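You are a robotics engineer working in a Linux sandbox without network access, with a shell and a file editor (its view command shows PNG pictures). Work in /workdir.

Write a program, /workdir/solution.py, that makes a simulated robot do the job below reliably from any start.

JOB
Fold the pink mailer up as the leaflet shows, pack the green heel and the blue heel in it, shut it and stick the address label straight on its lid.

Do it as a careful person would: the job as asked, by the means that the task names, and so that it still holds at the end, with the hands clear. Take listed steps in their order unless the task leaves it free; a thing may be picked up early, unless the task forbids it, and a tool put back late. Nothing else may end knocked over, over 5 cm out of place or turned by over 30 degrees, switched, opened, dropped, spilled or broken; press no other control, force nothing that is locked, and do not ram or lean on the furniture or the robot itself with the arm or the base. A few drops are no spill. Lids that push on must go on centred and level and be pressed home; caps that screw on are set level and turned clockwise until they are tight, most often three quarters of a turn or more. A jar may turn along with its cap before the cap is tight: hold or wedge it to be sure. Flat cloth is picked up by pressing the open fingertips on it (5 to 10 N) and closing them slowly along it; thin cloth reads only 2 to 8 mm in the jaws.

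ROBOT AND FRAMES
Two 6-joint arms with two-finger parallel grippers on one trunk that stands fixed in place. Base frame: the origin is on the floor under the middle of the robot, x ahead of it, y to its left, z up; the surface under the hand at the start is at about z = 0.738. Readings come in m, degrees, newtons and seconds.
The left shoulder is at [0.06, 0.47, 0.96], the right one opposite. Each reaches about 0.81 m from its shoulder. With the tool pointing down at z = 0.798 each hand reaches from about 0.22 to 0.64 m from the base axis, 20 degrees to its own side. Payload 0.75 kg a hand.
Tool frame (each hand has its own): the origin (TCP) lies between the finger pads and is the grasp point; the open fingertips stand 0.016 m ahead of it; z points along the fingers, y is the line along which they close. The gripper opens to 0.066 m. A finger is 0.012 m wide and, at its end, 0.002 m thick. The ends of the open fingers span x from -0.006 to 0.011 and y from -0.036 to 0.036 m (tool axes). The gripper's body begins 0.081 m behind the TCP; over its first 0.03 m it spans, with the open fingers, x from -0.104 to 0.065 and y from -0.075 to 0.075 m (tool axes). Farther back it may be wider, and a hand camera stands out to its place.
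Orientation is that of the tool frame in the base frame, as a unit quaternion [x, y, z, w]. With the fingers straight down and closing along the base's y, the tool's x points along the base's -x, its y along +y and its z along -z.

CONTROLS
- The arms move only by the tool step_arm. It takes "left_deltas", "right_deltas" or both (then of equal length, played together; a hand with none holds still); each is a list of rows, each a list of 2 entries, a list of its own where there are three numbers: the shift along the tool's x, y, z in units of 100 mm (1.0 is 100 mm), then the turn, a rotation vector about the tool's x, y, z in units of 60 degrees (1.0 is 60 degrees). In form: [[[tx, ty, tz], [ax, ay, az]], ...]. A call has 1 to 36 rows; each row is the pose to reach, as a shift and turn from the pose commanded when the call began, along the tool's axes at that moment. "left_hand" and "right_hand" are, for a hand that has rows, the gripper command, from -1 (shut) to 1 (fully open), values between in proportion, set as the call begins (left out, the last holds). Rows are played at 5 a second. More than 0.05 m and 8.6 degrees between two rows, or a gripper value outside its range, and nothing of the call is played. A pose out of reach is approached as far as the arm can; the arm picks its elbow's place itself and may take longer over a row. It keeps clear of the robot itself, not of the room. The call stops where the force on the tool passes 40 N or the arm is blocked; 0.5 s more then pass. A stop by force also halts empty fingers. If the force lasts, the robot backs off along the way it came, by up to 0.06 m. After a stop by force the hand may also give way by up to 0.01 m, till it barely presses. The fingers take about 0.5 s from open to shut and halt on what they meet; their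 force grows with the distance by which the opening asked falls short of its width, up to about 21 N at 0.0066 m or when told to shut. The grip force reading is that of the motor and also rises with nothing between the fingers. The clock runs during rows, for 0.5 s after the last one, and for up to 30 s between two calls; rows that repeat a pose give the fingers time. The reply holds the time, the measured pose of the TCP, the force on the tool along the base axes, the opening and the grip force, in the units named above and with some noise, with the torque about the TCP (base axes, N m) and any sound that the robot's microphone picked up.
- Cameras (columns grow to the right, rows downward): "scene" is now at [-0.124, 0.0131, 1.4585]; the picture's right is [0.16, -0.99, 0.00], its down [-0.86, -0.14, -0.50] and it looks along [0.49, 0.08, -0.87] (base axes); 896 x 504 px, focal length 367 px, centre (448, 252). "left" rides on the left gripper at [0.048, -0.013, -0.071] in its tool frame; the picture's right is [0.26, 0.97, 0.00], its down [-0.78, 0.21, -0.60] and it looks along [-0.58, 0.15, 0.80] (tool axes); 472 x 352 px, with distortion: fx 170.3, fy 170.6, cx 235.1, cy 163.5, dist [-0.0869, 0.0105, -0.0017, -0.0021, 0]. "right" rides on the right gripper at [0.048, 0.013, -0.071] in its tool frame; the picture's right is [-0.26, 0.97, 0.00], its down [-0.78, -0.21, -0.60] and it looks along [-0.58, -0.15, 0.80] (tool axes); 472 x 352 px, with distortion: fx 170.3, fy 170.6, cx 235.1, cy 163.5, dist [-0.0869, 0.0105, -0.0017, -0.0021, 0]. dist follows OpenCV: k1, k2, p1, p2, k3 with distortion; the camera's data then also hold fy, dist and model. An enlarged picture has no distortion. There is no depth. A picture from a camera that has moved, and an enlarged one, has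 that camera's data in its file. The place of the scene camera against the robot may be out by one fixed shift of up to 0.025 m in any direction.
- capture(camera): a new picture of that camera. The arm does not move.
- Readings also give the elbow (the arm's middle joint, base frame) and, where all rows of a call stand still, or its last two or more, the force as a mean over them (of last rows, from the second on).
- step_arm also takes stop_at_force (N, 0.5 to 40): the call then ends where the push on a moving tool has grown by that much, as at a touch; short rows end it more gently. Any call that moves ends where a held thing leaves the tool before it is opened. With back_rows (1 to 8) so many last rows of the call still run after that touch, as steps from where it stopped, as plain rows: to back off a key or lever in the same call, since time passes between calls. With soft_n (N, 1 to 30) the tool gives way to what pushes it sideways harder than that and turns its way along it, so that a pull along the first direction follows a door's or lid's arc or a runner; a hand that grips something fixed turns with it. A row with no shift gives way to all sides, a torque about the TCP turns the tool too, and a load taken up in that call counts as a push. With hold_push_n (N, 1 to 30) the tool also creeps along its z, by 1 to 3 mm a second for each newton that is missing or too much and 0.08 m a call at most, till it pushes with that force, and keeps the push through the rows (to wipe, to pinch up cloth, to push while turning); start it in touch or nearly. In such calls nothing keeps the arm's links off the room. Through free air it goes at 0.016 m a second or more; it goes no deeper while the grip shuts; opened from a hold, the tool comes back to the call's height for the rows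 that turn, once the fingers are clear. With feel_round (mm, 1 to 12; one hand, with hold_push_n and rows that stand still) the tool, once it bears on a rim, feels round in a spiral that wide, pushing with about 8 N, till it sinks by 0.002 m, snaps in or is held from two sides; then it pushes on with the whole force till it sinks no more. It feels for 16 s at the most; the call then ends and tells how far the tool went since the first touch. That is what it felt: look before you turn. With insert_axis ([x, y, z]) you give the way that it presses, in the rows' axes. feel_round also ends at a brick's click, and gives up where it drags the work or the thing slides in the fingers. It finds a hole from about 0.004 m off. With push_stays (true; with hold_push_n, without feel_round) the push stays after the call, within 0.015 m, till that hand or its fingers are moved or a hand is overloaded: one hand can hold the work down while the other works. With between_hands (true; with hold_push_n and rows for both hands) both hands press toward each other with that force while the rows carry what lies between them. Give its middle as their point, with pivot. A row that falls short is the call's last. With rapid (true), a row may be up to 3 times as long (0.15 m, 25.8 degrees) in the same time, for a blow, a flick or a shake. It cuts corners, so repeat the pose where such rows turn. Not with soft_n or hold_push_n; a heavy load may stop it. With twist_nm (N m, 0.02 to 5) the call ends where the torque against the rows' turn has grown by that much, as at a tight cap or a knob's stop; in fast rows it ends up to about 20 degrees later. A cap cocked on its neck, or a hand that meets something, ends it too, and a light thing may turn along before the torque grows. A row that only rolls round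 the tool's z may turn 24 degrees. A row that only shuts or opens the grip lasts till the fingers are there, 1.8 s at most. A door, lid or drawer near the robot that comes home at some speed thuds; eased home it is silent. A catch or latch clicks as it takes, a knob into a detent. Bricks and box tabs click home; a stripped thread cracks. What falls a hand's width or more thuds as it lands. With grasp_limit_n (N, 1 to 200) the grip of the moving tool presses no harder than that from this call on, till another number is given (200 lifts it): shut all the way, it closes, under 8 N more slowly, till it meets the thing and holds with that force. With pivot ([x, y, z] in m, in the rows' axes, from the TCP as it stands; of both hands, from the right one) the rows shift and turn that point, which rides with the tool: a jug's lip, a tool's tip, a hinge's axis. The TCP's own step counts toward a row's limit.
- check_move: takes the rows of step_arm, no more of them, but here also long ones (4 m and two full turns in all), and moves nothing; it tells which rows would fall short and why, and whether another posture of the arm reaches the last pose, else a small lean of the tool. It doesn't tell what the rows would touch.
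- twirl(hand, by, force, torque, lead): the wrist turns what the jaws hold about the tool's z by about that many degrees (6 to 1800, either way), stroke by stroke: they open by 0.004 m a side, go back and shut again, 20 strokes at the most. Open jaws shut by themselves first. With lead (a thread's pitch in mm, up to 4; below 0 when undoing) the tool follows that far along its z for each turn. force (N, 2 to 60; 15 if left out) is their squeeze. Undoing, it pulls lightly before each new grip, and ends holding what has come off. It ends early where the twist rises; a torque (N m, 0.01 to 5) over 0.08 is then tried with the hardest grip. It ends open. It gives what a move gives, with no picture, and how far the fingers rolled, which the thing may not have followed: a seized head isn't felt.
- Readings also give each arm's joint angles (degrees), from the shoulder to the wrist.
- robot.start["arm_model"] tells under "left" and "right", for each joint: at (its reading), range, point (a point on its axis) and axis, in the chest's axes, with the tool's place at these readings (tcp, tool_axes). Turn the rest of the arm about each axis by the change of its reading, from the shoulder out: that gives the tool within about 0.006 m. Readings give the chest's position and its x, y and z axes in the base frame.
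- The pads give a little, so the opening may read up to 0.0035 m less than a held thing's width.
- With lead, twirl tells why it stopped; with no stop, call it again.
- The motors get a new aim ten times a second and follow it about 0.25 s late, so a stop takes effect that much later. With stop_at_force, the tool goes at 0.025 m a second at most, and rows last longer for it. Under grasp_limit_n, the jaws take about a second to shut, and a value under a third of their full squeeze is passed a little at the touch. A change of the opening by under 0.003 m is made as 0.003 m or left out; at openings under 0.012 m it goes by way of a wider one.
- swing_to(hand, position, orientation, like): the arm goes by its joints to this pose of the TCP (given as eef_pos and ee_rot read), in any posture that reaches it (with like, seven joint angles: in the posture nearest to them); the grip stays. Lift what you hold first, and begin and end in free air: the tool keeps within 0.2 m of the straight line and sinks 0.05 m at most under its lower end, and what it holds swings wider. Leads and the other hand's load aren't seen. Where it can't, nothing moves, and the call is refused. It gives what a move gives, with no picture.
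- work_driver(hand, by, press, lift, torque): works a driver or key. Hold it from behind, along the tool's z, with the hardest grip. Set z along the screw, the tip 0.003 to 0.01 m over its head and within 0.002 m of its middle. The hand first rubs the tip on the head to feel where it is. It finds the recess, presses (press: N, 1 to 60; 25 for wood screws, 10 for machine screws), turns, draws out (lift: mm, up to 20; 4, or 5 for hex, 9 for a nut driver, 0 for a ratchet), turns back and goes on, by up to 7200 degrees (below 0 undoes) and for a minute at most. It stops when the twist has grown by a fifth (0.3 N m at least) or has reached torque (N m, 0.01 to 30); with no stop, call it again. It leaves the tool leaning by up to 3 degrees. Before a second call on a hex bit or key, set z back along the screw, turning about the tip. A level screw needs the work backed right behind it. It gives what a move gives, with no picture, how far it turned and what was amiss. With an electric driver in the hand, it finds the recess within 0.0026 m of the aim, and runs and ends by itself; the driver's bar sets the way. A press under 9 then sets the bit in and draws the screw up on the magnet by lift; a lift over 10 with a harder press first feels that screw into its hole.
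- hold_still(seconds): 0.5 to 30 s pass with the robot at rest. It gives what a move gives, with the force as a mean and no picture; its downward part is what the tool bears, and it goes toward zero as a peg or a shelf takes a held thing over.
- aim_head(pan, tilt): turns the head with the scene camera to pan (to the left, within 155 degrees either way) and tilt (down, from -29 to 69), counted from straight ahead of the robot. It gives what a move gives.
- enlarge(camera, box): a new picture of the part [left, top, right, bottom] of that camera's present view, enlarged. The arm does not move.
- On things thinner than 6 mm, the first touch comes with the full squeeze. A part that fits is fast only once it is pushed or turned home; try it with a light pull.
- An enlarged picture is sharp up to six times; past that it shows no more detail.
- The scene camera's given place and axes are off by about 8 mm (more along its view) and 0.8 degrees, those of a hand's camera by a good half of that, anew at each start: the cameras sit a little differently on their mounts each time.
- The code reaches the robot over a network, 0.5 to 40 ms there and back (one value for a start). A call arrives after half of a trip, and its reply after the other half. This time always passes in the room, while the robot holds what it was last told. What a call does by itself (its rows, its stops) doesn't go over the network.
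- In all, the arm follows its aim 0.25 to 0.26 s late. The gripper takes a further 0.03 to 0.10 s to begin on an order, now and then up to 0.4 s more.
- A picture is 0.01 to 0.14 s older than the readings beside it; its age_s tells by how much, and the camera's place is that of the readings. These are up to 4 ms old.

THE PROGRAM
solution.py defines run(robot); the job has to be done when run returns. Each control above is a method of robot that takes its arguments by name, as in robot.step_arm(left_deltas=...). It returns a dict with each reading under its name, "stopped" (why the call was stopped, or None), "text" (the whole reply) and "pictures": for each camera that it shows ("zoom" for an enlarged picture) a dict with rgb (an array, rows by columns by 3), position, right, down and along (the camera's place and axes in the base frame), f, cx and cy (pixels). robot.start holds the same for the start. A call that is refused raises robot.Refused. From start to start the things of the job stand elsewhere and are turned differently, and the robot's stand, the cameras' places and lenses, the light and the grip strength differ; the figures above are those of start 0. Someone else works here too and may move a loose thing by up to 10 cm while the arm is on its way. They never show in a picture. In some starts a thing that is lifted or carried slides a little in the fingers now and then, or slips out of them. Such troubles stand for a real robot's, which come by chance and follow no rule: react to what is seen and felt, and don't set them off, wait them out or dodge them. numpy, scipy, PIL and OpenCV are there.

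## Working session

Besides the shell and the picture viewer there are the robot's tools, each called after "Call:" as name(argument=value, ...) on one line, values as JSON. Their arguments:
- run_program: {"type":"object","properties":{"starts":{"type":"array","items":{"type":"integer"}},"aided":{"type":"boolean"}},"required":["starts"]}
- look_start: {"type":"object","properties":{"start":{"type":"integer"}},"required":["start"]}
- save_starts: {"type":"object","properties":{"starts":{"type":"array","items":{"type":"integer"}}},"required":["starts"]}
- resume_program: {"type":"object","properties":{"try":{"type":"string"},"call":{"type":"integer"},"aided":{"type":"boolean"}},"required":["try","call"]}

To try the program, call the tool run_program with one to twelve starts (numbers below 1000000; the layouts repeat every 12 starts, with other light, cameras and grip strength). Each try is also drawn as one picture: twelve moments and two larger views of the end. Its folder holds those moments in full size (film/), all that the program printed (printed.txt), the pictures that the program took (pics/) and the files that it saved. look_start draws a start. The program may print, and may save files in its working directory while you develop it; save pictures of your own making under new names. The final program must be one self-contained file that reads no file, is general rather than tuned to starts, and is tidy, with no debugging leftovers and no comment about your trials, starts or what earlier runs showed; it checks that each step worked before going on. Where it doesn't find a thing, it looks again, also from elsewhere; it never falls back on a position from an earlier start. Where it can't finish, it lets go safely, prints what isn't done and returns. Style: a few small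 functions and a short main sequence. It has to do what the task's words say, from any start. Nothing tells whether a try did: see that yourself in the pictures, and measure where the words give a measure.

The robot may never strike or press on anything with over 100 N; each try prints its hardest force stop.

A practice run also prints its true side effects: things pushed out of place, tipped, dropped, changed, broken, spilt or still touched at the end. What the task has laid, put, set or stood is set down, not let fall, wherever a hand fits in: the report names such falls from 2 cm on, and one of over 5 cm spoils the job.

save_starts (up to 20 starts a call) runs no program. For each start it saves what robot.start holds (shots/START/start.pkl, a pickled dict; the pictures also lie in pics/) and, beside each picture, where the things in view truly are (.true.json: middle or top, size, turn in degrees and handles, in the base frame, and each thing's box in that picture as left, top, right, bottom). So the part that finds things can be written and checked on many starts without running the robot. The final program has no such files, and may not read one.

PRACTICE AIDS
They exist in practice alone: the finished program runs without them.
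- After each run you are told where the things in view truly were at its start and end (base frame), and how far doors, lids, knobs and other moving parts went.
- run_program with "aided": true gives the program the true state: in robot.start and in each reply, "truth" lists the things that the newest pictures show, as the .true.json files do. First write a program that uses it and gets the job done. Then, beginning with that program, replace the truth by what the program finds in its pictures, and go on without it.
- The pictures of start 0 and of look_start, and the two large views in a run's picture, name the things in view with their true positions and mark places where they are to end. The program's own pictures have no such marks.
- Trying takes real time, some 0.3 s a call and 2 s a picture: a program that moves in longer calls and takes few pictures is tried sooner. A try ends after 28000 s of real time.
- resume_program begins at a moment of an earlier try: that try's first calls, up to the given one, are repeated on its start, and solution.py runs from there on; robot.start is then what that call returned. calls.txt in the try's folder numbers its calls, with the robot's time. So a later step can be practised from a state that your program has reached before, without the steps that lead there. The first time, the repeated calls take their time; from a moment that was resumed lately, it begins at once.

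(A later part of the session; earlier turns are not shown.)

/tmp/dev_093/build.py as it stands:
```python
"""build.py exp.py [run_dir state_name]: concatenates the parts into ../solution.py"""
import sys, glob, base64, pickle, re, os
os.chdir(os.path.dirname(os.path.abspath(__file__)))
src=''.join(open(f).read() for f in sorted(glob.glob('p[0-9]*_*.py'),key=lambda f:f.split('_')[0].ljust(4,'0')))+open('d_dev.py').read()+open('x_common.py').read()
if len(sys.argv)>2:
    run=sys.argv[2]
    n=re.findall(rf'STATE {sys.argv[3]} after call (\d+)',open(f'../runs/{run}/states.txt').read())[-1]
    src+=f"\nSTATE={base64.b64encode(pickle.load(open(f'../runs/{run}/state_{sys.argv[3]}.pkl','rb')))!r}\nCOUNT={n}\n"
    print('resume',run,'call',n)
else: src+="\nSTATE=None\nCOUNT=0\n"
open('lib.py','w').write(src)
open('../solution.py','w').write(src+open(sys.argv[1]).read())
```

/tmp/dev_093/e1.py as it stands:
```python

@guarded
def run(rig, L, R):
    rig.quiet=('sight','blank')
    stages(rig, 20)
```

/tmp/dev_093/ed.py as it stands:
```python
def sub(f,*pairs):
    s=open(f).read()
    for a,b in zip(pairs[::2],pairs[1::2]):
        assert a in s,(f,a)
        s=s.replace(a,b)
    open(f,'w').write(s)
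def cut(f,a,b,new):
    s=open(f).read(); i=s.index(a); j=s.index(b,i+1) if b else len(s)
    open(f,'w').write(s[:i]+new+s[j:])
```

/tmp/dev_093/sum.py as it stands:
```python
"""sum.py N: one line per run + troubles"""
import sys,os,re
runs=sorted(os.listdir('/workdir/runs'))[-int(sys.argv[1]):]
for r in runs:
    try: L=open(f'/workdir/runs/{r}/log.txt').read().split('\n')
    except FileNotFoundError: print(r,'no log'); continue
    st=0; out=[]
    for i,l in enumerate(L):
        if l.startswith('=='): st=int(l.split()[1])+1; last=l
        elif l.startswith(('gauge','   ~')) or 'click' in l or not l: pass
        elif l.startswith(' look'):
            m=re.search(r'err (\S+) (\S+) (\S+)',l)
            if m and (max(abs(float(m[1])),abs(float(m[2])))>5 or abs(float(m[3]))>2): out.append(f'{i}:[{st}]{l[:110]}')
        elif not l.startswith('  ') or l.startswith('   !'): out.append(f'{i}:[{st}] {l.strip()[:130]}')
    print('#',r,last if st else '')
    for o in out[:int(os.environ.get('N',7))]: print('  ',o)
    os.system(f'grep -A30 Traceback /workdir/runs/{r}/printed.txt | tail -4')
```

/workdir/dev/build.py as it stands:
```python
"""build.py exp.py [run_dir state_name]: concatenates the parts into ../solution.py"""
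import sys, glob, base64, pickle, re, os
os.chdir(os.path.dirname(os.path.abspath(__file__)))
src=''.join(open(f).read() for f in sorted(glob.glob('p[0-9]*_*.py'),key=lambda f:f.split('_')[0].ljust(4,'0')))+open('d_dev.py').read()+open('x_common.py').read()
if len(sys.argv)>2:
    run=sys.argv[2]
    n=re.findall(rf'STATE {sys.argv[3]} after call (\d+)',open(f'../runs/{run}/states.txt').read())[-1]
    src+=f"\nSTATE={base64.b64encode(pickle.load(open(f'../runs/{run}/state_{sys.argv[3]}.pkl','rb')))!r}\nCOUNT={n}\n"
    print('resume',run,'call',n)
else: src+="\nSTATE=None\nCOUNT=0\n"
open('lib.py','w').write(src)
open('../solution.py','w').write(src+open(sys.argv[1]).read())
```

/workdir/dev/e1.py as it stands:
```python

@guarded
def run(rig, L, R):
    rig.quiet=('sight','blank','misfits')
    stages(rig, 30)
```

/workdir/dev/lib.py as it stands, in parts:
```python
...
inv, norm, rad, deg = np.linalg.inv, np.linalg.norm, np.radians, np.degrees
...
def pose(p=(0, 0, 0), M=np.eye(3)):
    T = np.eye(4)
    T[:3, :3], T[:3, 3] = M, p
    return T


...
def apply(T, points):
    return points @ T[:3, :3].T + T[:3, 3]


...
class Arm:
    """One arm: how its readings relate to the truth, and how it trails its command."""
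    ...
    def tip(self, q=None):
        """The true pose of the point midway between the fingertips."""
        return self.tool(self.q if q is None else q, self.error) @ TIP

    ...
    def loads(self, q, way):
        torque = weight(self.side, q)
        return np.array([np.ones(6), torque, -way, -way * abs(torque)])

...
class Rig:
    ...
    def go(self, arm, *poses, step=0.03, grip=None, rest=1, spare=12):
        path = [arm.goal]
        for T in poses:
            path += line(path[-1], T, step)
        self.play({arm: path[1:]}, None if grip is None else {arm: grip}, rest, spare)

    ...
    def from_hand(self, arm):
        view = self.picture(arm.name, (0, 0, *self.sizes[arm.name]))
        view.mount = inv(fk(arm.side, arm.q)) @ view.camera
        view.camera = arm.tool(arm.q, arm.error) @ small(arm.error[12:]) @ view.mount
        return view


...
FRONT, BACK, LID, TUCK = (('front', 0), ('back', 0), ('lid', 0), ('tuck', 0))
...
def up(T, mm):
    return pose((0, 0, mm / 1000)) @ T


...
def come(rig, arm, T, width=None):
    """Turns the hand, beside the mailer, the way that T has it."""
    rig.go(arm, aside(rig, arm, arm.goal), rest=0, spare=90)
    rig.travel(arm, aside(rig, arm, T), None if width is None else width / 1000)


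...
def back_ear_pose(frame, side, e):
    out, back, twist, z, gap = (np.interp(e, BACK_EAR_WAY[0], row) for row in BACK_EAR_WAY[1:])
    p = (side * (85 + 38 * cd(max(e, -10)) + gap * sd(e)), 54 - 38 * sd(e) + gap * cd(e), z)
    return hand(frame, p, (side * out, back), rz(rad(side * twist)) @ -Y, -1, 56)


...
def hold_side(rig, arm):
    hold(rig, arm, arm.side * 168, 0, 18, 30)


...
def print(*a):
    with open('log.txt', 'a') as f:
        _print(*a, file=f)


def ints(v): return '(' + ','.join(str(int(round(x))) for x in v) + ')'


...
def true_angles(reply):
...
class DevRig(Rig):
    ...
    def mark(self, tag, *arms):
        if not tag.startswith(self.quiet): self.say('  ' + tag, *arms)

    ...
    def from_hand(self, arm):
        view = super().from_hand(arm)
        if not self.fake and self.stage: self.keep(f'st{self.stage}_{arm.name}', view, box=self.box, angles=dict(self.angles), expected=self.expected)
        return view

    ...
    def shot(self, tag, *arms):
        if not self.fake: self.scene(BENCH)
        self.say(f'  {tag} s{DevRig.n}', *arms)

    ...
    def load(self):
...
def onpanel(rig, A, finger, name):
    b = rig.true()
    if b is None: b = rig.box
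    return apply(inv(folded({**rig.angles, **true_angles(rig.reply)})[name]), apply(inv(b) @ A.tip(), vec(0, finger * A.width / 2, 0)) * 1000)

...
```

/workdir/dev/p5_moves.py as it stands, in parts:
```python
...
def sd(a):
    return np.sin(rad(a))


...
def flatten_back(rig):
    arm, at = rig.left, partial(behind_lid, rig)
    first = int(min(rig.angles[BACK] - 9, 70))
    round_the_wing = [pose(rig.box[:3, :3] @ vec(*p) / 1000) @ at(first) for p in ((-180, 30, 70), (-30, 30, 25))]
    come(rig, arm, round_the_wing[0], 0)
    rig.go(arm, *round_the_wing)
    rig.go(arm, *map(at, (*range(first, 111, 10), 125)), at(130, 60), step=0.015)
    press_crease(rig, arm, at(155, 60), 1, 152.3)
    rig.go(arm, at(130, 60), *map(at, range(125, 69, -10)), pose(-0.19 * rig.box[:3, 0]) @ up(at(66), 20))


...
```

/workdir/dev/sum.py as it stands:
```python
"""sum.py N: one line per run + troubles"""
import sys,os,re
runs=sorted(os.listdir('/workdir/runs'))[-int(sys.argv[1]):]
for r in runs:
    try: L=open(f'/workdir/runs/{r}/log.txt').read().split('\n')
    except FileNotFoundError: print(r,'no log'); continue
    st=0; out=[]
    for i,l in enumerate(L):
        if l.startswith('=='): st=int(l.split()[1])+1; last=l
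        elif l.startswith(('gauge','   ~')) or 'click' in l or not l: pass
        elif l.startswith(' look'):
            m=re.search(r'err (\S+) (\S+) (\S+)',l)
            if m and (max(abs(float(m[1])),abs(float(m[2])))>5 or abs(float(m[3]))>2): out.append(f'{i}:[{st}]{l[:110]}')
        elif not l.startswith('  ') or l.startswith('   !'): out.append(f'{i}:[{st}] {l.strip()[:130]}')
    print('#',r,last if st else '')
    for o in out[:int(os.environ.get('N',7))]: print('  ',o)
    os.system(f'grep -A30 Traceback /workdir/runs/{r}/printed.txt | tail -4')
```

```bash
cd /workdir; cut -c1-220 runs/106_start55/log.txt; grep -h "ear35" runs/095*/log.txt runs/103*/log.txt | cut -c1-120
```

```text
  out | l (-155,55,63) m(-1,1,0) F(0,2,2) w55.7 g0.1 | lbe-28 rbe-28 | off -1.1 0.7 0.1
  first s1 | l (-130,56,17) m(-2,1,-1) F(-1,-3,2) w55.7 g0.1 | lbe-28 rbe-28 | off -1.1 0.7 0.1
  e-25 s2 | l (-131,47,16) m(-1,1,-1) F(0,5,-4) w55.9 g0.1 | lbe-20 rbe-28 | off -1.1 0.7 0.1
[-125.5   73.5   -3.9] {('outer', -1): 0.2}
  e-10 s3 | l (-131,36,15) m(-1,-1,-1) F(1,2,1) w55.9 g0.5 | lbe-7 rbe-28 | off -1.1 0.7 0.1
[-122.9   70.4   -2.2] {('outer', -1): 0.2}
  e0 s4 | l (-131,30,15) m(-1,0,0) F(1,6,-4) w55.9 g0.2 | lbe2 rbe-28 | off -1.1 0.7 0.1
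[-122.7   70.    -2.5] {('outer', -1): 0.2}
  e10 s5 | l (-130,24,15) m(-1,0,0) F(0,3,-3) w55.9 g0.1 | lbe12 rbe-28 | off -1.1 0.7 0.1
[-123.2   69.5   -2.7] {('outer', -1): 0.2}
  e20 s6 | l (-128,18,15) m(-1,0,0) F(0,6,-4) w55.9 g0.3 | lbe20 rbe-28 | off -1.1 0.7 0.1
[-122.7   69.3   -2.6] {('outer', -1): 0.2}
  ear35 | l (-123,11,15) m(-2,2,0) F(-2,7,-4) w55.6 g0.3 | lbe27 rbe-6 | off -0.1 -1.2 -0.0
  ear35 | r (123,12,15) m(2,4,-1) F(-5,7,-3) w55.9 g0.6 | lbe82 rbe26 | off 0.0 -0.8 -0.2
  ear35 | l (-123,12,16) m(-1,3,0) F(-2,5,-3) w56.2 g0.3 | lbe26 rbe-9 | off -1.1 -0.9 0.4
  ear35 | r (124,13,14) m(3,4,-1) F(-5,7,-3) w55.8 g1.1 | lbe82 rbe29 | off 0.0 1.1 -0.0
  ear35 | l (-123,11,16) m(-1,2,0) F(0,7,-5) w55.6 g1.4 | lbe31 rbe-13 | off -0.2 0.4 0.1
  ear35 | r (125,11,13) m(3,2,-3) F(-5,7,-4) w55.9 g1.3 | lbe82 rbe28 | off 0.4 0.3 0.1
  ear35 | l (-123,12,16) m(-1,3,0) F(0,7,-4) w56.4 g0.7 | lbe31 rbe-11 | off -0.8 0.1 0.1
  ear35 | r (124,12,14) m(3,4,-2) F(-4,7,-4) w55.9 g0.4 | lbe82 rbe26 | off -0.7 -0.1 0.2
  ear35 | l (-123,10,15) m(-1,2,0) F(-1,7,-2) w56.6 g0.7 | lbe29 rbe-8 | off -0.2 -0.8 0.2
  ear35 | r (124,12,14) m(2,3,-1) F(-4,6,-3) w56.4 g0.9 | lbe82 rbe28 | off 0.2 -0.1 0.1
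  ear35 | l (-122,11,16) m(-1,2,0) F(0,6,-4) w56.1 g0.9 | lbe29 rbe-9 | off -0.5 -1.0 0.2
  ear35 | r (125,11,12) m(3,3,-3) F(-5,6,-4) w56.1 g0.7 | lbe82 rbe26 | off 0.3 -1.2 0.0
  ear35 | l (-123,10,16) m(-1,2,0) F(-2,7,-4) w56.1 g0.3 | lbe27 rbe-7 ro-8 rt6 | off 1.2 -1.9 0.5 t2
  ear35 | r (124,13,13) m(3,4,-3) F(-5,6,-4) w56.5 g0.3 | lbe83 rbe22 ro-5 rt6 | off 1.9 -2.0 -0.3 t1
  ear35 | l (-123,11,15) m(-1,3,0) F(0,7,-3) w56.0 g1.0 | lbe29 rbe-8 | off -1.5 -0.5 0.3
  ear35 | r (124,12,13) m(2,3,-3) F(-6,5,-4) w56.1 g1.1 | lbe82 rbe26 | off -1.0 -0.4 0.4
  ear35 | l (-122,11,15) m(-1,2,0) F(0,6,-4) w55.9 g0.7 | lbe30 rbe-10 | off 0.4 -0.2 0.2
  ear35 | r (124,10,14) m(3,1,-1) F(-4,7,-4) w56.8 g0.6 | lbe81 rbe30 | off 0.3 -0.4 0.2
  ear35 | l (-122,10,16) m(-1,1,1) F(0,6,-4) w56.2 g0.7 | lbe31 rbe-9 ro-5 rt4 | off 0.2 -0.1 0.6 t1
  ear35 | r (123,12,13) m(2,3,-2) F(-5,6,-3) w55.8 g0.4 | lbe81 rbe26 ro-4 rt5 | off -0.6 -1.0 -0.3 t1
  ear35 | l (-122,10,16) m(-1,1,1) F(-1,7,-4) w56.3 g0.8 | lbe30 rbe-9 ro-6 rt4 | off 1.2 -2.2 -0.4 t2
  ear35 | r (123,13,14) m(2,4,-1) F(-6,6,-4) w56.3 g1.3 | lbe82 rbe25 ro-5 rt5 | off 1.8 -1.4 -0.9 t1
  ear35 | l (-123,11,15) m(-2,2,-1) F(0,6,-5) w55.9 g0.3 | lbe28 rbe-8 | off -1.0 -3.3 0.5
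  ear35 | r (122,12,13) m(1,3,-2) F(-4,6,-4) w55.8 g0.6 | lbe82 rbe30 | off -0.7 -1.0 -0.2
  ear35 | l (-124,10,14) m(-2,2,-1) F(1,6,-4) w55.9 g1.0 | lbe29 rbe-16 | off -0.1 -1.0 -0.1
  ear35 | r (124,11,14) m(2,2,-2) F(-6,6,-4) w55.9 g0.9 | lbe83 rbe28 | off 0.8 -1.0 0.2
```

```bash
cd /workdir/dev; cat > e5.py <<'E'

@guarded
def run(rig, L, R):
    arm=L
    hold_side(rig, R); rig.mark('hold',R)
    def at(e): return back_ear_pose(rig.box, arm.side, e)
    first = at(min(-30, rig.angles.get(('back ear', arm.side), 0) - 13))
    outside = pose(rig.box[:3, 0] * arm.side * 0.025) @ up(first, 45)
    come(rig, arm, outside, 56)
    rig.go(arm, outside, first); rig.mark('first',arm);  print(onpanel(rig,arm,-1,('back ear',-1)))
    rig.go(arm, *map(at,(-10,5)), step=.006); rig.shot(f'e5',arm); print(onpanel(rig,arm,-1,('back ear',-1)), {k:v for k,v in true_angles(rig.reply).items() if k in (BACK,('outer',-1))})
    rig.from_hand(L)
E
python3 build.py e5.py 105_start55 8
```

```text
resume 105_start55 call 267
```

Call:
resume_program(try="105_start55", call=267, aided=true)

```text
start 55: the program ran to its end; ended at 491 s after 17 calls; force stops 0; side effects: sp box left back ear is still touched; sp box right inner is still touched; picture: runs/107_start55/film.png
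truly, at the start (base frame, m): pink mailer middle [0.235, 0.12, 0.735], turned -78.0 degrees; green heel middle [0.437, 0.334, 0.743], turned 168.0 degrees; pink mailer inside top [0.239, 0.121, 0.737], turned -78.0 degrees; blue heel middle [0.333, 0.338, 0.743], turned -107.0 degrees; address label middle [0.353, -0.206, 0.809], turned -87.0 degrees; pink mailer right back ear middle [0.34, 0.032, 0.735], turned to 0.0 degrees (shut 90.0, open 0.0); pink mailer right lid wing middle [0.42, 0.059, 0.735], turned to 0.0 degrees (shut 90.0, open 0.0); pink mailer right outer wall middle [0.261, 0.004, 0.735], turned to -0.0 degrees (shut 90.0, open 0.0); pink mailer right wall top middle [0.268, -0.029, 0.735], turned to 0.0 degrees (shut 90.0, open 0.0); pink mailer right inner wall middle [0.275, -0.061, 0.735], turned to 0.0 degrees (shut 90.0, open 0.0); pink mailer back wall middle [0.318, 0.138, 0.735], turned to -0.0 degrees (shut 90.0, open 0.0); pink mailer lid middle [0.399, 0.156, 0.735], turned to -0.0 degrees (shut 90.0, open 0.0); label feeder middle [0.401, -0.203, 0.771], turned -87.0 degrees; pink mailer tuck flap middle [0.476, 0.173, 0.735], turned to -0.0 degrees (shut 90.0, open 0.0); pink mailer left back ear middle [0.293, 0.244, 0.735], turned to 0.0 degrees (shut 90.0, open 0.0); pink mailer left lid wing middle [0.378, 0.253, 0.735], turned to 0.0 degrees (shut 90.0, open 0.0)
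truly, at the end (base frame, m): pink mailer middle [0.363, 0.17, 0.735], turned -89.0 degrees; green heel middle [0.352, 0.508, 0.743], turned -178.0 degrees; pink mailer inside top [0.367, 0.171, 0.737], turned -89.0 degrees; blue heel middle [0.448, 0.508, 0.743], turned 2.0 degrees; address label middle [0.353, -0.206, 0.809], turned -87.0 degrees; pink mailer right inner wall middle [0.367, -0.016, 0.735], turned to 0.3 degrees (shut 90.0, open 0.0); pink mailer right wall top middle [0.367, 0.018, 0.735], turned to -0.3 degrees (shut 90.0, open 0.0); pink mailer left wall top middle [0.359, 0.323, 0.735], turned to 0.1 degrees (shut 90.0, open 0.0); pink mailer left back ear middle [0.414, 0.28, 0.764], turned to 2.7 degrees (shut 90.0, open 0.0); pink mailer left outer wall middle [0.36, 0.289, 0.735], turned to 0.1 degrees (shut 90.0, open 0.0); pink mailer left inner wall middle [0.359, 0.356, 0.736], turned to 0.0 degrees (shut 90.0, open 0.0); pink mailer right outer wall middle [0.366, 0.051, 0.735], turned to -0.0 degrees (shut 90.0, open 0.0); pink mailer right back ear middle [0.431, 0.066, 0.764], turned to -27.8 degrees (shut 90.0, open 0.0); pink mailer left lid wing middle [0.418, 0.271, 0.849], turned to 0.1 degrees (shut 90.0, open 0.0); pink mailer right front ear middle [0.284, 0.06, 0.745], turned to 1.2 degrees (shut 90.0, open 0.0); pink mailer left front ear middle [0.279, 0.277, 0.745], turned to 0.2 degrees (shut 90.0, open 0.0)
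truly, parts that move: pink mailer right back ear turns from 90 (shut) to 0 (open) degrees: 0 at the start, -27.8 to 0 on the way, -27.8 at the end; pink mailer right lid wing turns from 90 (shut) to 0 (open) degrees: 0 at the start, 0 to 0.5 on the way, 0.5 at the end; pink mailer right outer wall turns from 90 (shut) to 0 (open) degrees: -0 at the start, -0.2 to -0 on the way, -0 at the end; pink mailer right wall top turns from 90 (shut) to 0 (open) degrees: 0 at the start, -0.3 to 0 on the way, -0.3 at the end; pink mailer right inner wall turns from 90 (shut) to 0 (open) degrees: 0 at the start, 0 to 0.3 on the way, 0.3 at the end; pink mailer back wall turns from 90 (shut) to 0 (open) degrees: -0 at the start, -0 to 89 on the way, 88.9 at the end; pink mailer lid turns from 90 (shut) to 0 (open) degrees: -0 at the start, -0 to 0.3 on the way, 0.3 at the end; pink mailer tuck flap turns from 90 (shut) to 0 (open) degrees: -0 at the start, -0 to 4.4 on the way, 4.4 at the end
```

```bash
cd /workdir; cut -c1-220 runs/107_start55/log.txt; sed -n 266,290p runs/105_start55/calls.txt | cut -c1-150
```

```text
  hold | r (169,1,4) m(1,1,-1) F(-1,2,29) w65.8 g0.0 | F19 T4 rbe-28 | off -0.1 0.6 0.2
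  first | l (-130,56,18) m(-1,1,1) F(-1,-4,2) w55.7 g0.0 | lbe-28 rbe-28 | off -0.2 0.6 0.2
[-129.7   76.3   -6.3]
  e5 s1 | l (-130,29,16) m(-1,2,1) F(1,4,-3) w55.9 g0.3 | lbe3 rbe-28 | off -0.2 0.6 0.2
[-123.3   70.7   -2.4] {('outer', -1): 0.1}
266 470.4 s step_arm
267 470.4 s enlarge
268 471.9 s step_arm
269 473.0 s step_arm
270 474.9 s step_arm
271 475.8 s step_arm
272 476.7 s step_arm
273 477.6 s step_arm
274 478.6 s step_arm
275 480.3 s step_arm
276 481.4 s step_arm
277 482.5 s step_arm
278 483.6 s step_arm
279 484.4 s step_arm
280 487.7 s step_arm
281 489.6 s step_arm
282 492.3 s step_arm
283 494.7 s step_arm
284 496.6 s step_arm
285 498.3 s step_arm
286 501.3 s step_arm
287 503.2 s step_arm
288 505.5 s step_arm
289 505.5 s enlarge
290 506.8 s step_arm
```

View /workdir/runs/105_start55/film.png

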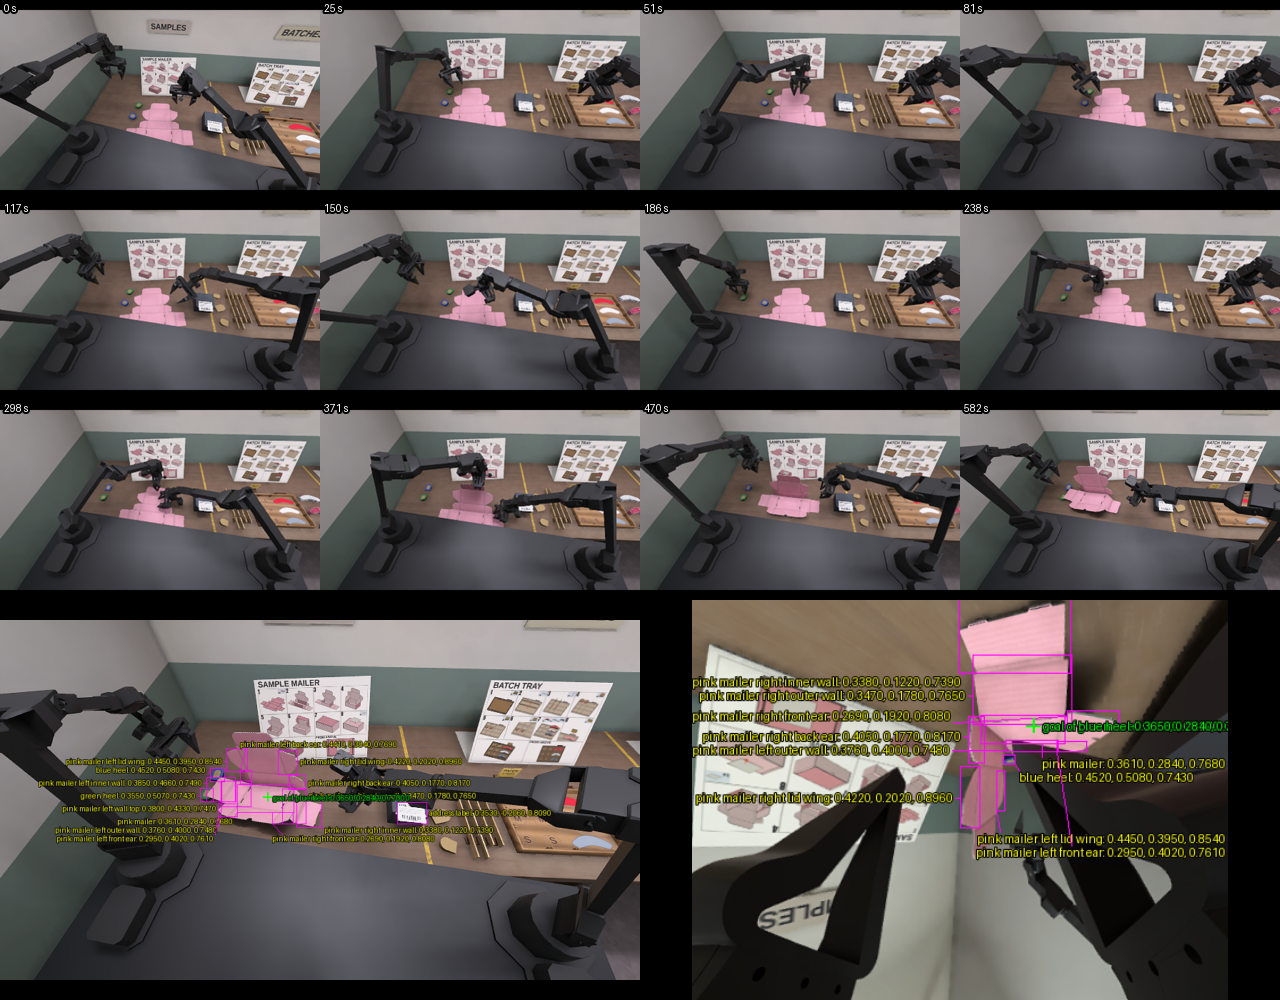

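```bash
cd /workdir/dev; cat > t10.py <<'E'
import sys,glob,pickle,zlib,os
from lib import *
import builtins
d='../runs/'+sys.argv[1]
log=pickle.load(open(d+'/log.pkl','rb'))
st=pickle.loads(zlib.decompress(pickle.load(open('../runs/'+sys.argv[2],'rb'))))
A={}
for n in ('left','right'):
    A[n]=Arm(n); A[n].__dict__.update({k:v for k,v in st[n].items() if k!='_obj'})
box=st['box']
for i,e in list(enumerate(log))[int(sys.argv[3]):int(sys.argv[4])]:
    for n,(q,aim,way,cmd,off,F) in e.items():
        builtins.print(i,n[0],ints(apply(inv(box),A[n].tip(q)[:3,3])*1000),'aim',ints(apply(inv(box),A[n].tip(aim)[:3,3])*1000),'F',ints(box[:3,:3].T@F))
E
python3 t10.py 105_start55 105_start55/state_8.pkl 22 39; echo;  python3 t10.py 107_start55 105_start55/state_8.pkl 0 39
```

```text
22 r (203,1,146) aim (203,0,150) F (-6,4,-2)
23 r (203,1,146) aim (203,0,150) F (-7,5,-1)
24 r (200,0,149) aim (200,0,150) F (6,-4,-1)
25 r (170,-2,9) aim (168,0,11) F (3,-2,2)
26 r (166,3,14) aim (167,2,12) F (6,-5,1)
27 r (168,-1,9) aim (168,-1,10) F (-7,5,-3)
28 r (168,-1,9) aim (168,0,12) F (0,0,-3)
29 r (168,1,11) aim (168,1,13) F (-1,0,-4)
30 r (171,2,4) aim (168,1,7) F (4,-4,12)
31 r (171,2,4) aim (168,1,7) F (4,-3,20)
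32 r (171,2,4) aim (168,1,7) F (1,-3,22)
33 r (171,2,4) aim (168,1,7) F (4,-4,30)
34 l (-200,62,206) aim (-199,63,207) F (1,6,1)
35 l (-201,56,149) aim (-199,56,150) F (-1,2,3)
36 l (-137,70,28) aim (-129,55,18) F (-10,1,13)
37 l (-139,38,33) aim (-122,9,15) F (-21,10,16)
38 l (-82,-5,29) aim (-82,-11,19) F (-2,2,3)

0 r (203,1,146) aim (203,0,150) F (-7,4,-2)
1 r (200,0,149) aim (200,0,150) F (5,-4,0)
2 r (170,-2,9) aim (168,0,11) F (2,-3,3)
3 r (166,3,14) aim (167,2,12) F (6,-5,1)
4 r (168,-1,9) aim (168,-1,10) F (-6,6,-3)
5 r (168,0,10) aim (168,0,11) F (-3,3,-2)
6 r (169,0,4) aim (168,0,5) F (3,-1,18)
7 r (169,1,4) aim (168,0,5) F (1,0,21)
8 r (169,0,4) aim (168,0,5) F (0,1,24)
9 r (169,0,4) aim (168,0,5) F (0,1,26)
10 r (169,1,4) aim (168,0,5) F (-1,2,29)
11 l (-200,62,206) aim (-199,63,207) F (2,6,0)
12 l (-201,56,149) aim (-199,56,150) F (-1,2,3)
13 l (-130,56,18) aim (-129,55,18) F (-1,-4,2)
14 l (-130,29,16) aim (-130,27,15) F (1,4,-3)
```

```bash
cd /workdir/dev; python3 - <<'E'
from ed import *
sub('p5_moves.py',"    first = at(min(-30, rig.angles.get(('back ear', arm.side), 0) - 13))\n",
"    first = pose(rig.box[:3, 1] * (0.049 * sd(max(16, -rig.angles['back ear', arm.side])) - 0.006)) @ at(-30)\n",
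"at(155, 60), 1, 152.3)","at(154, 60), 1, 151)")
E
python3 build.py e1.py 105_start55 8
```

```text
resume 105_start55 call 267
```

Call:
resume_program(try="105_start55", call=267, aided=true)

```text
start 55: the program ran to its end; ended at 1197 s after 391 calls; force stops 0; side effects: none; picture: runs/108_start55/film.png
truly, at the start (base frame, m): pink mailer middle [0.235, 0.12, 0.735], turned -78.0 degrees; green heel middle [0.437, 0.334, 0.743], turned 168.0 degrees; pink mailer inside top [0.239, 0.121, 0.737], turned -78.0 degrees; blue heel middle [0.333, 0.338, 0.743], turned -107.0 degrees; address label middle [0.353, -0.206, 0.809], turned -87.0 degrees; pink mailer right back ear middle [0.34, 0.032, 0.735], turned to 0.0 degrees (shut 90.0, open 0.0); pink mailer right lid wing middle [0.42, 0.059, 0.735], turned to 0.0 degrees (shut 90.0, open 0.0); pink mailer right outer wall middle [0.261, 0.004, 0.735], turned to -0.0 degrees (shut 90.0, open 0.0); pink mailer right wall top middle [0.268, -0.029, 0.735], turned to 0.0 degrees (shut 90.0, open 0.0); pink mailer right inner wall middle [0.275, -0.061, 0.735], turned to 0.0 degrees (shut 90.0, open 0.0); pink mailer back wall middle [0.318, 0.138, 0.735], turned to -0.0 degrees (shut 90.0, open 0.0); pink mailer lid middle [0.399, 0.156, 0.735], turned to -0.0 degrees (shut 90.0, open 0.0); label feeder middle [0.401, -0.203, 0.771], turned -87.0 degrees; pink mailer tuck flap middle [0.476, 0.173, 0.735], turned to -0.0 degrees (shut 90.0, open 0.0); pink mailer left back ear middle [0.293, 0.244, 0.735], turned to 0.0 degrees (shut 90.0, open 0.0); pink mailer left lid wing middle [0.378, 0.253, 0.735], turned to 0.0 degrees (shut 90.0, open 0.0)
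truly, at the end (base frame, m): pink mailer middle [0.406, 0.088, 0.735], turned -93.0 degrees; address label middle [0.41, 0.071, 0.796], turned -93.0 degrees; label feeder middle [0.398, -0.205, 0.771], turned -86.0 degrees; pink mailer left wall top middle [0.411, 0.173, 0.796], turned to 91.6 degrees (shut 90.0, open 0.0); pink mailer right wall top middle [0.401, 0.002, 0.796], turned to 87.8 degrees (shut 90.0, open 0.0); pink mailer left outer wall middle [0.411, 0.176, 0.766], turned to 89.6 degrees (shut 90.0, open 0.0); pink mailer left front ear middle [0.38, 0.174, 0.765], turned to 89.5 degrees (shut 90.0, open 0.0); pink mailer right outer wall middle [0.401, -0.001, 0.766], turned to 89.5 degrees (shut 90.0, open 0.0); pink mailer left lid wing middle [0.411, 0.165, 0.772], turned to 89.0 degrees (shut 90.0, open 0.0); pink mailer left inner wall middle [0.41, 0.169, 0.766], turned to 87.7 degrees (shut 90.0, open 0.0); pink mailer right inner wall middle [0.402, 0.006, 0.767], turned to 91.6 degrees (shut 90.0, open 0.0); pink mailer right lid wing middle [0.403, 0.01, 0.772], turned to 89.0 degrees (shut 90.0, open 0.0); pink mailer left back ear middle [0.44, 0.171, 0.764], turned to 89.5 degrees (shut 90.0, open 0.0); pink mailer lid middle [0.406, 0.087, 0.794], turned to 91.5 degrees (shut 90.0, open 0.0); pink mailer front wall middle [0.352, 0.09, 0.765], turned to 89.4 degrees (shut 90.0, open 0.0); pink mailer tuck flap middle [0.355, 0.09, 0.765], turned to 88.1 degrees (shut 90.0, open 0.0)
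truly, parts that move: pink mailer right back ear turns from 90 (shut) to 0 (open) degrees: 0 at the start, -27.8 to 158.1 on the way, 89.5 at the end; pink mailer right lid wing turns from 90 (shut) to 0 (open) degrees: 0 at the start, 0 to 95.1 on the way, 89 at the end; pink mailer right outer wall turns from 90 (shut) to 0 (open) degrees: -0 at the start, -0.9 to 90.4 on the way, 89.5 at the end; pink mailer right wall top turns from 90 (shut) to 0 (open) degrees: 0 at the start, -0.3 to 99.4 on the way, 87.8 at the end; pink mailer right inner wall turns from 90 (shut) to 0 (open) degrees: 0 at the start, 0 to 111.6 on the way, 91.6 at the end; pink mailer back wall turns from 90 (shut) to 0 (open) degrees: -0 at the start, -0 to 91.3 on the way, 91 at the end; pink mailer lid turns from 90 (shut) to 0 (open) degrees: -0 at the start, -6.5 to 91.5 on the way, 91.5 at the end; pink mailer tuck flap turns from 90 (shut) to 0 (open) degrees: -0 at the start, -0 to 127.4 on the way, 88.1 at the end
```

```bash
cd /workdir/dev; python3 sum.py 1; grep -E "ear35|side up|rocked|look" ../runs/108_start55/log.txt | cut -c1-200; cat p55_look.py
```

```text
# 108_start55 == 20 stick the label on ok, call 658, t 1197
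   37:[13] look s6 0s cover 0.92 moved -0.5 -2.5 1.2 err 1.7 -5.9 0.8 B88 ro44
  ear35 | l (-123,10,16) m(-1,1,1) F(0,7,-4) w55.9 g0.8 | lbe32 rbe-28 | off -1.1 0.7 0.1
 look s1 0s cover 0.99 moved 0.0 1.5 -0.2 err 1.1 0.1 -0.1 B80 lbe85
  ear35 | r (123,10,13) m(1,1,-3) F(-7,7,-4) w55.9 g0.9 | lbe84 rbe29 | off -1.1 0.1 0.1
 look s2 0s cover 1.00 moved -0.0 0.5 -0.0 err 1.1 0.3 -0.1 B72 rbe92/81
 look s3 1s cover 0.98 moved 0.0 6.0 -1.5 err 1.3 0.2 -0.2 F74 lfe-5 rfe-8 rbe92/81
 look s4 0s cover 0.98 moved 0.0 1.5 0.0 err 1.1 0.4 -0.3 rfe90
 look s5 0s cover 0.99 moved -1.5 1.0 0.0 err 1.5 0.4 -0.1 lfe90 rbe92/81
  side up | l (-41,-52,32) m(-1,0,-1) F(-4,-1,14) w1.8 g28.9 | r (40,-5,130) m(0,1,3) F(12,-6,0) w66.0 g0.5 | lbe84 rt12 ri10 | off -2.8 3.8 0.9
 look s6 0s cover 0.92 moved -0.5 -2.5 1.2 err 1.7 -5.9 0.8 B88 ro44
  side up | r (90,-15,113) m(0,0,1) F(7,-4,0) w0.0 g22.5 | F87 lbe84 ro86 rt4 ri3 | off -1.6 6.5 -0.5
  rocked | r (85,-13,17) m(0,2,2) F(15,-6,6) w10.3 g29.3 | F86 lbe84 rt75 ri105 | off -1.3 7.0 0.0
  rocked | r (85,-14,13) m(0,1,-1) F(15,-5,4) w9.9 g28.8 | lbe84 rt83 ri98 | off -1.0 7.8 0.3 t1
 look s7 1s cover 0.98 moved -0.5 6.0 -1.2 err 0.2 0.3 -0.5 ro90 rt90 ri90
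  side up | l (-42,-5,127) m(-2,1,0) F(-6,-4,-1) w65.8 g0.9 | r (85,-14,13) m(0,1,-1) F(-1,2,16) w8.3 g28.8 | T4 lt10 li9 | off 0.6 3.0 -0.2
 look s8 0s cover 0.86 moved -1.5 3.5 0.5 err -1.5 0.3 0.6 B88 lo46
  side up | l (-91,-14,110) m(-1,1,-2) F(-4,-5,0) w0.0 g23.1 | lo86 lt4 li3 | off 1.5 -0.2 -0.6
  rocked | l (-86,-13,17) m(0,2,2) F(-12,-8,11) w11.3 g29.3 | lt80 li100 | off -0.1 1.3 -1.1 t1
 look s9 1s cover 0.97 moved 0.0 -2.5 -0.5 err 0.4 -2.8 0.1 lo90 lt89 li90
 look s13 0s cover 0.94 moved 0.0 0.0 0.0 err 0.7 -3.0 0.1 T16/4
 look s20 0s cover 0.92 moved -5.5 -1.5 -1.2 err 0.3 -2.6 -0.2 T16/4
 look s23 1s cover 0.87 moved -2.0 -0.5 -2.2 err -0.1 1.6 -0.2 L48/52 lw90 rw86
 look s25 0s cover 0.99 moved 2.5 -5.0 1.5 err 0.1 2.8 -0.4 L90 T89
 look s26 0s cover 0.99 moved -1.5 3.5 -1.2 err 0.3 2.5 -0.2 
 look s32 0s cover 0.98 moved 4.5 3.0 -0.5 err 0.7 2.3 -0.2 


# ---------------------------------------------------------------- looking

def region(frame, xs, ys, zs):
    return apply(frame, np.array([(x, y, z) for x in xs for y in ys for z in zs]) / 1000)


TABLE = region(np.eye(4), (200, 620), (-300, 620), (738, 820))
BENCH = np.array([(0.24, -0.12, 0.74), (0.3, 0.42, 0.74), (0.52, 0.22, 0.94)])


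def viewpoints(arm, box, rng):
    """Varied poses, each in easy reach from the last, from which the hand's camera sees the blank."""
    for _ in range(5000):
        z = rz(rng.uniform(-np.pi, np.pi)) @ ry(rad(rng.uniform(0, 55))) @ -Z
        M = axes(z, Y) @ rz(rng.uniform(-2.5, 2.5))
        p = apply(box, vec(0, 0.05, 0) + rng.uniform(-0.06, 0.06, 3) * (1, 1, 0)) - M @ vec(-0.3, 0, 0.95) * rng.uniform(0.11, 0.2)
        body = p - 0.13 * z
        if p[2] - box[2, 3] > (0.1 if body[1] > 0.08 else 0.15) and 0.28 < min(p[0], body[0]) and max(p[0], body[0]) < 0.47:
            postures = map(arm.posture, line(arm.goal, pose(p, M))[::-1])
            if all(slack(q) > 8 and q[4] > 0.3 and abs(q[3]) < 1.6 for q in postures):
                yield pose(p, M)


def sight_blank(rig, arm, rng):
    """Measures the blank from nine places with a hand's camera."""
    sights, guess = [], rig.box
    for _, T in zip(range(24), viewpoints(arm, rig.box, rng)):
        rig.go(arm, T, rest=2)
        view = rig.from_hand(arm)
        for shift in sorted(product((0, -30, 30), repeat=2), key=norm):
            seen, share = fit_flat(view, inv(view.camera) @ shifted(guess, (*shift, 0)))
            if share > 0.9:
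                sights.append((arm, arm.q, view.mount, seen))
                guess = flat_pose(*(view.camera @ seen)[:2, 3], yaw_of(guess), guess[2, 3])
                break
        rig.mark(f'sight {share:.2f} {shift}')
        if len(sights) == 9:
            break
    rig.go(arm, up(arm.goal, 40))
    rig.travel(arm, rest_pose(arm))
    if len(sights) < 6:
        raise Failed(f'the {arm.name} camera does not find the blank')
    return sights


def find_blank(rig, z):
    """The flat blank's pose in the scene camera's frame."""
    rig.box = search(Likeness(rig.scene(TABLE)), z, {})
    view = rig.scene(region(rig.box, (-220, 220), (-120, 280), (0,)))
    seen, share = fit_flat(view, inv(view.camera) @ rig.box)
    rig.mark(f'blank {share:.2f}')
    if share < 0.5:
        raise Failed('the blank is not in sight')
    return seen


def survey(rig, pan, tilt):
    """Calibrates both arms and the scene camera against the flat blank."""
    for arm in rig.arms:
        rig.swing(arm, arm.posture(rest_pose(arm)))
    rig.robot.aim_head(pan=pan, tilt=tilt)
    rig.eye = View(rig.robot.capture(camera='scene')['pictures']['scene'])
    before, rng = find_blank(rig, TABLE[0, 2]), np.random.default_rng(pan)
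    box = calibrate(rig, [sight for arm in rig.arms for sight in sight_blank(rig, arm, rng)], rig.box)
    after = find_blank(rig, TABLE[0, 2])
    rig.box, rig.eye.camera = box, box @ inv(after)
    rig.backdrop = rig.scene(BENCH)
    rig.mark(f'z {box[2, 3]:.4f} moved {norm((after - before)[:3, 3]):.4f}')
    if norm((after - before)[:2, 3]) > 0.002:
        raise Failed('the blank has been moved')


def look(rig, expected={}):
    """Brings the mailer's place and creases up to date; expected are the angles that a step should have left."""
    found = rig.track(Likeness(rig.scene(BENCH), rig.backdrop), rig.box, rig.angles, expected)
    if found[2] < 0.7:
        likeness = Likeness(rig.scene(TABLE))
        elsewhere = search(likeness, rig.box[2, 3], rig.angles | expected)
        other = rig.track(likeness, elsewhere, rig.angles, expected)
        if likeness(*other[:2]) > likeness(*found[:2]) + 0.15 * likeness.area:
            found = other
    rig.box, rig.angles, _ = found


def sight_lid(rig):
    """Corrects the half-shut lid's angle by where its light ends against the dark inside of the box."""
    view, lids = rig.scene(BENCH), np.arange(30, 80, 0.5)
    edge = np.linspace((-0.04, 0.274, 0.0015), (0.04, 0.274, 0.0015), 40)
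    edges = np.array([apply(on_panel(rig, TUCK, rig.angles | {BACK: 90, LID: lid}), edge) for lid in lids])
    light = map_coordinates(view.rgb[..., 0], view.project(edges).T[::-1], order=1).mean(0)
    rig.angles[LID] = lids[3 + (light[:-6] - light[6:]).argmax()]
    rig.mark(f'lid seen {rig.angles[LID]} {rig.angles[TUCK]:.0f}')


def seek(rig, arm, what, find):
    """Looks for a thing with the scene camera, then from several places with a hand's camera."""
    for x, y in ((0, 0), (300, 400), (420, 300), (330, 150)):
        if x:
            rig.travel(arm, hand(np.eye(4), (x, -arm.side * y, 1030), (0, 0), Y), OPEN / 1000)
        for view in (rig.scene(TABLE), rig.from_hand(arm)) if x else (rig.scene(TABLE),):
            for T in find(view):
                return T
    raise Failed(f'{what} is not in sight')
```

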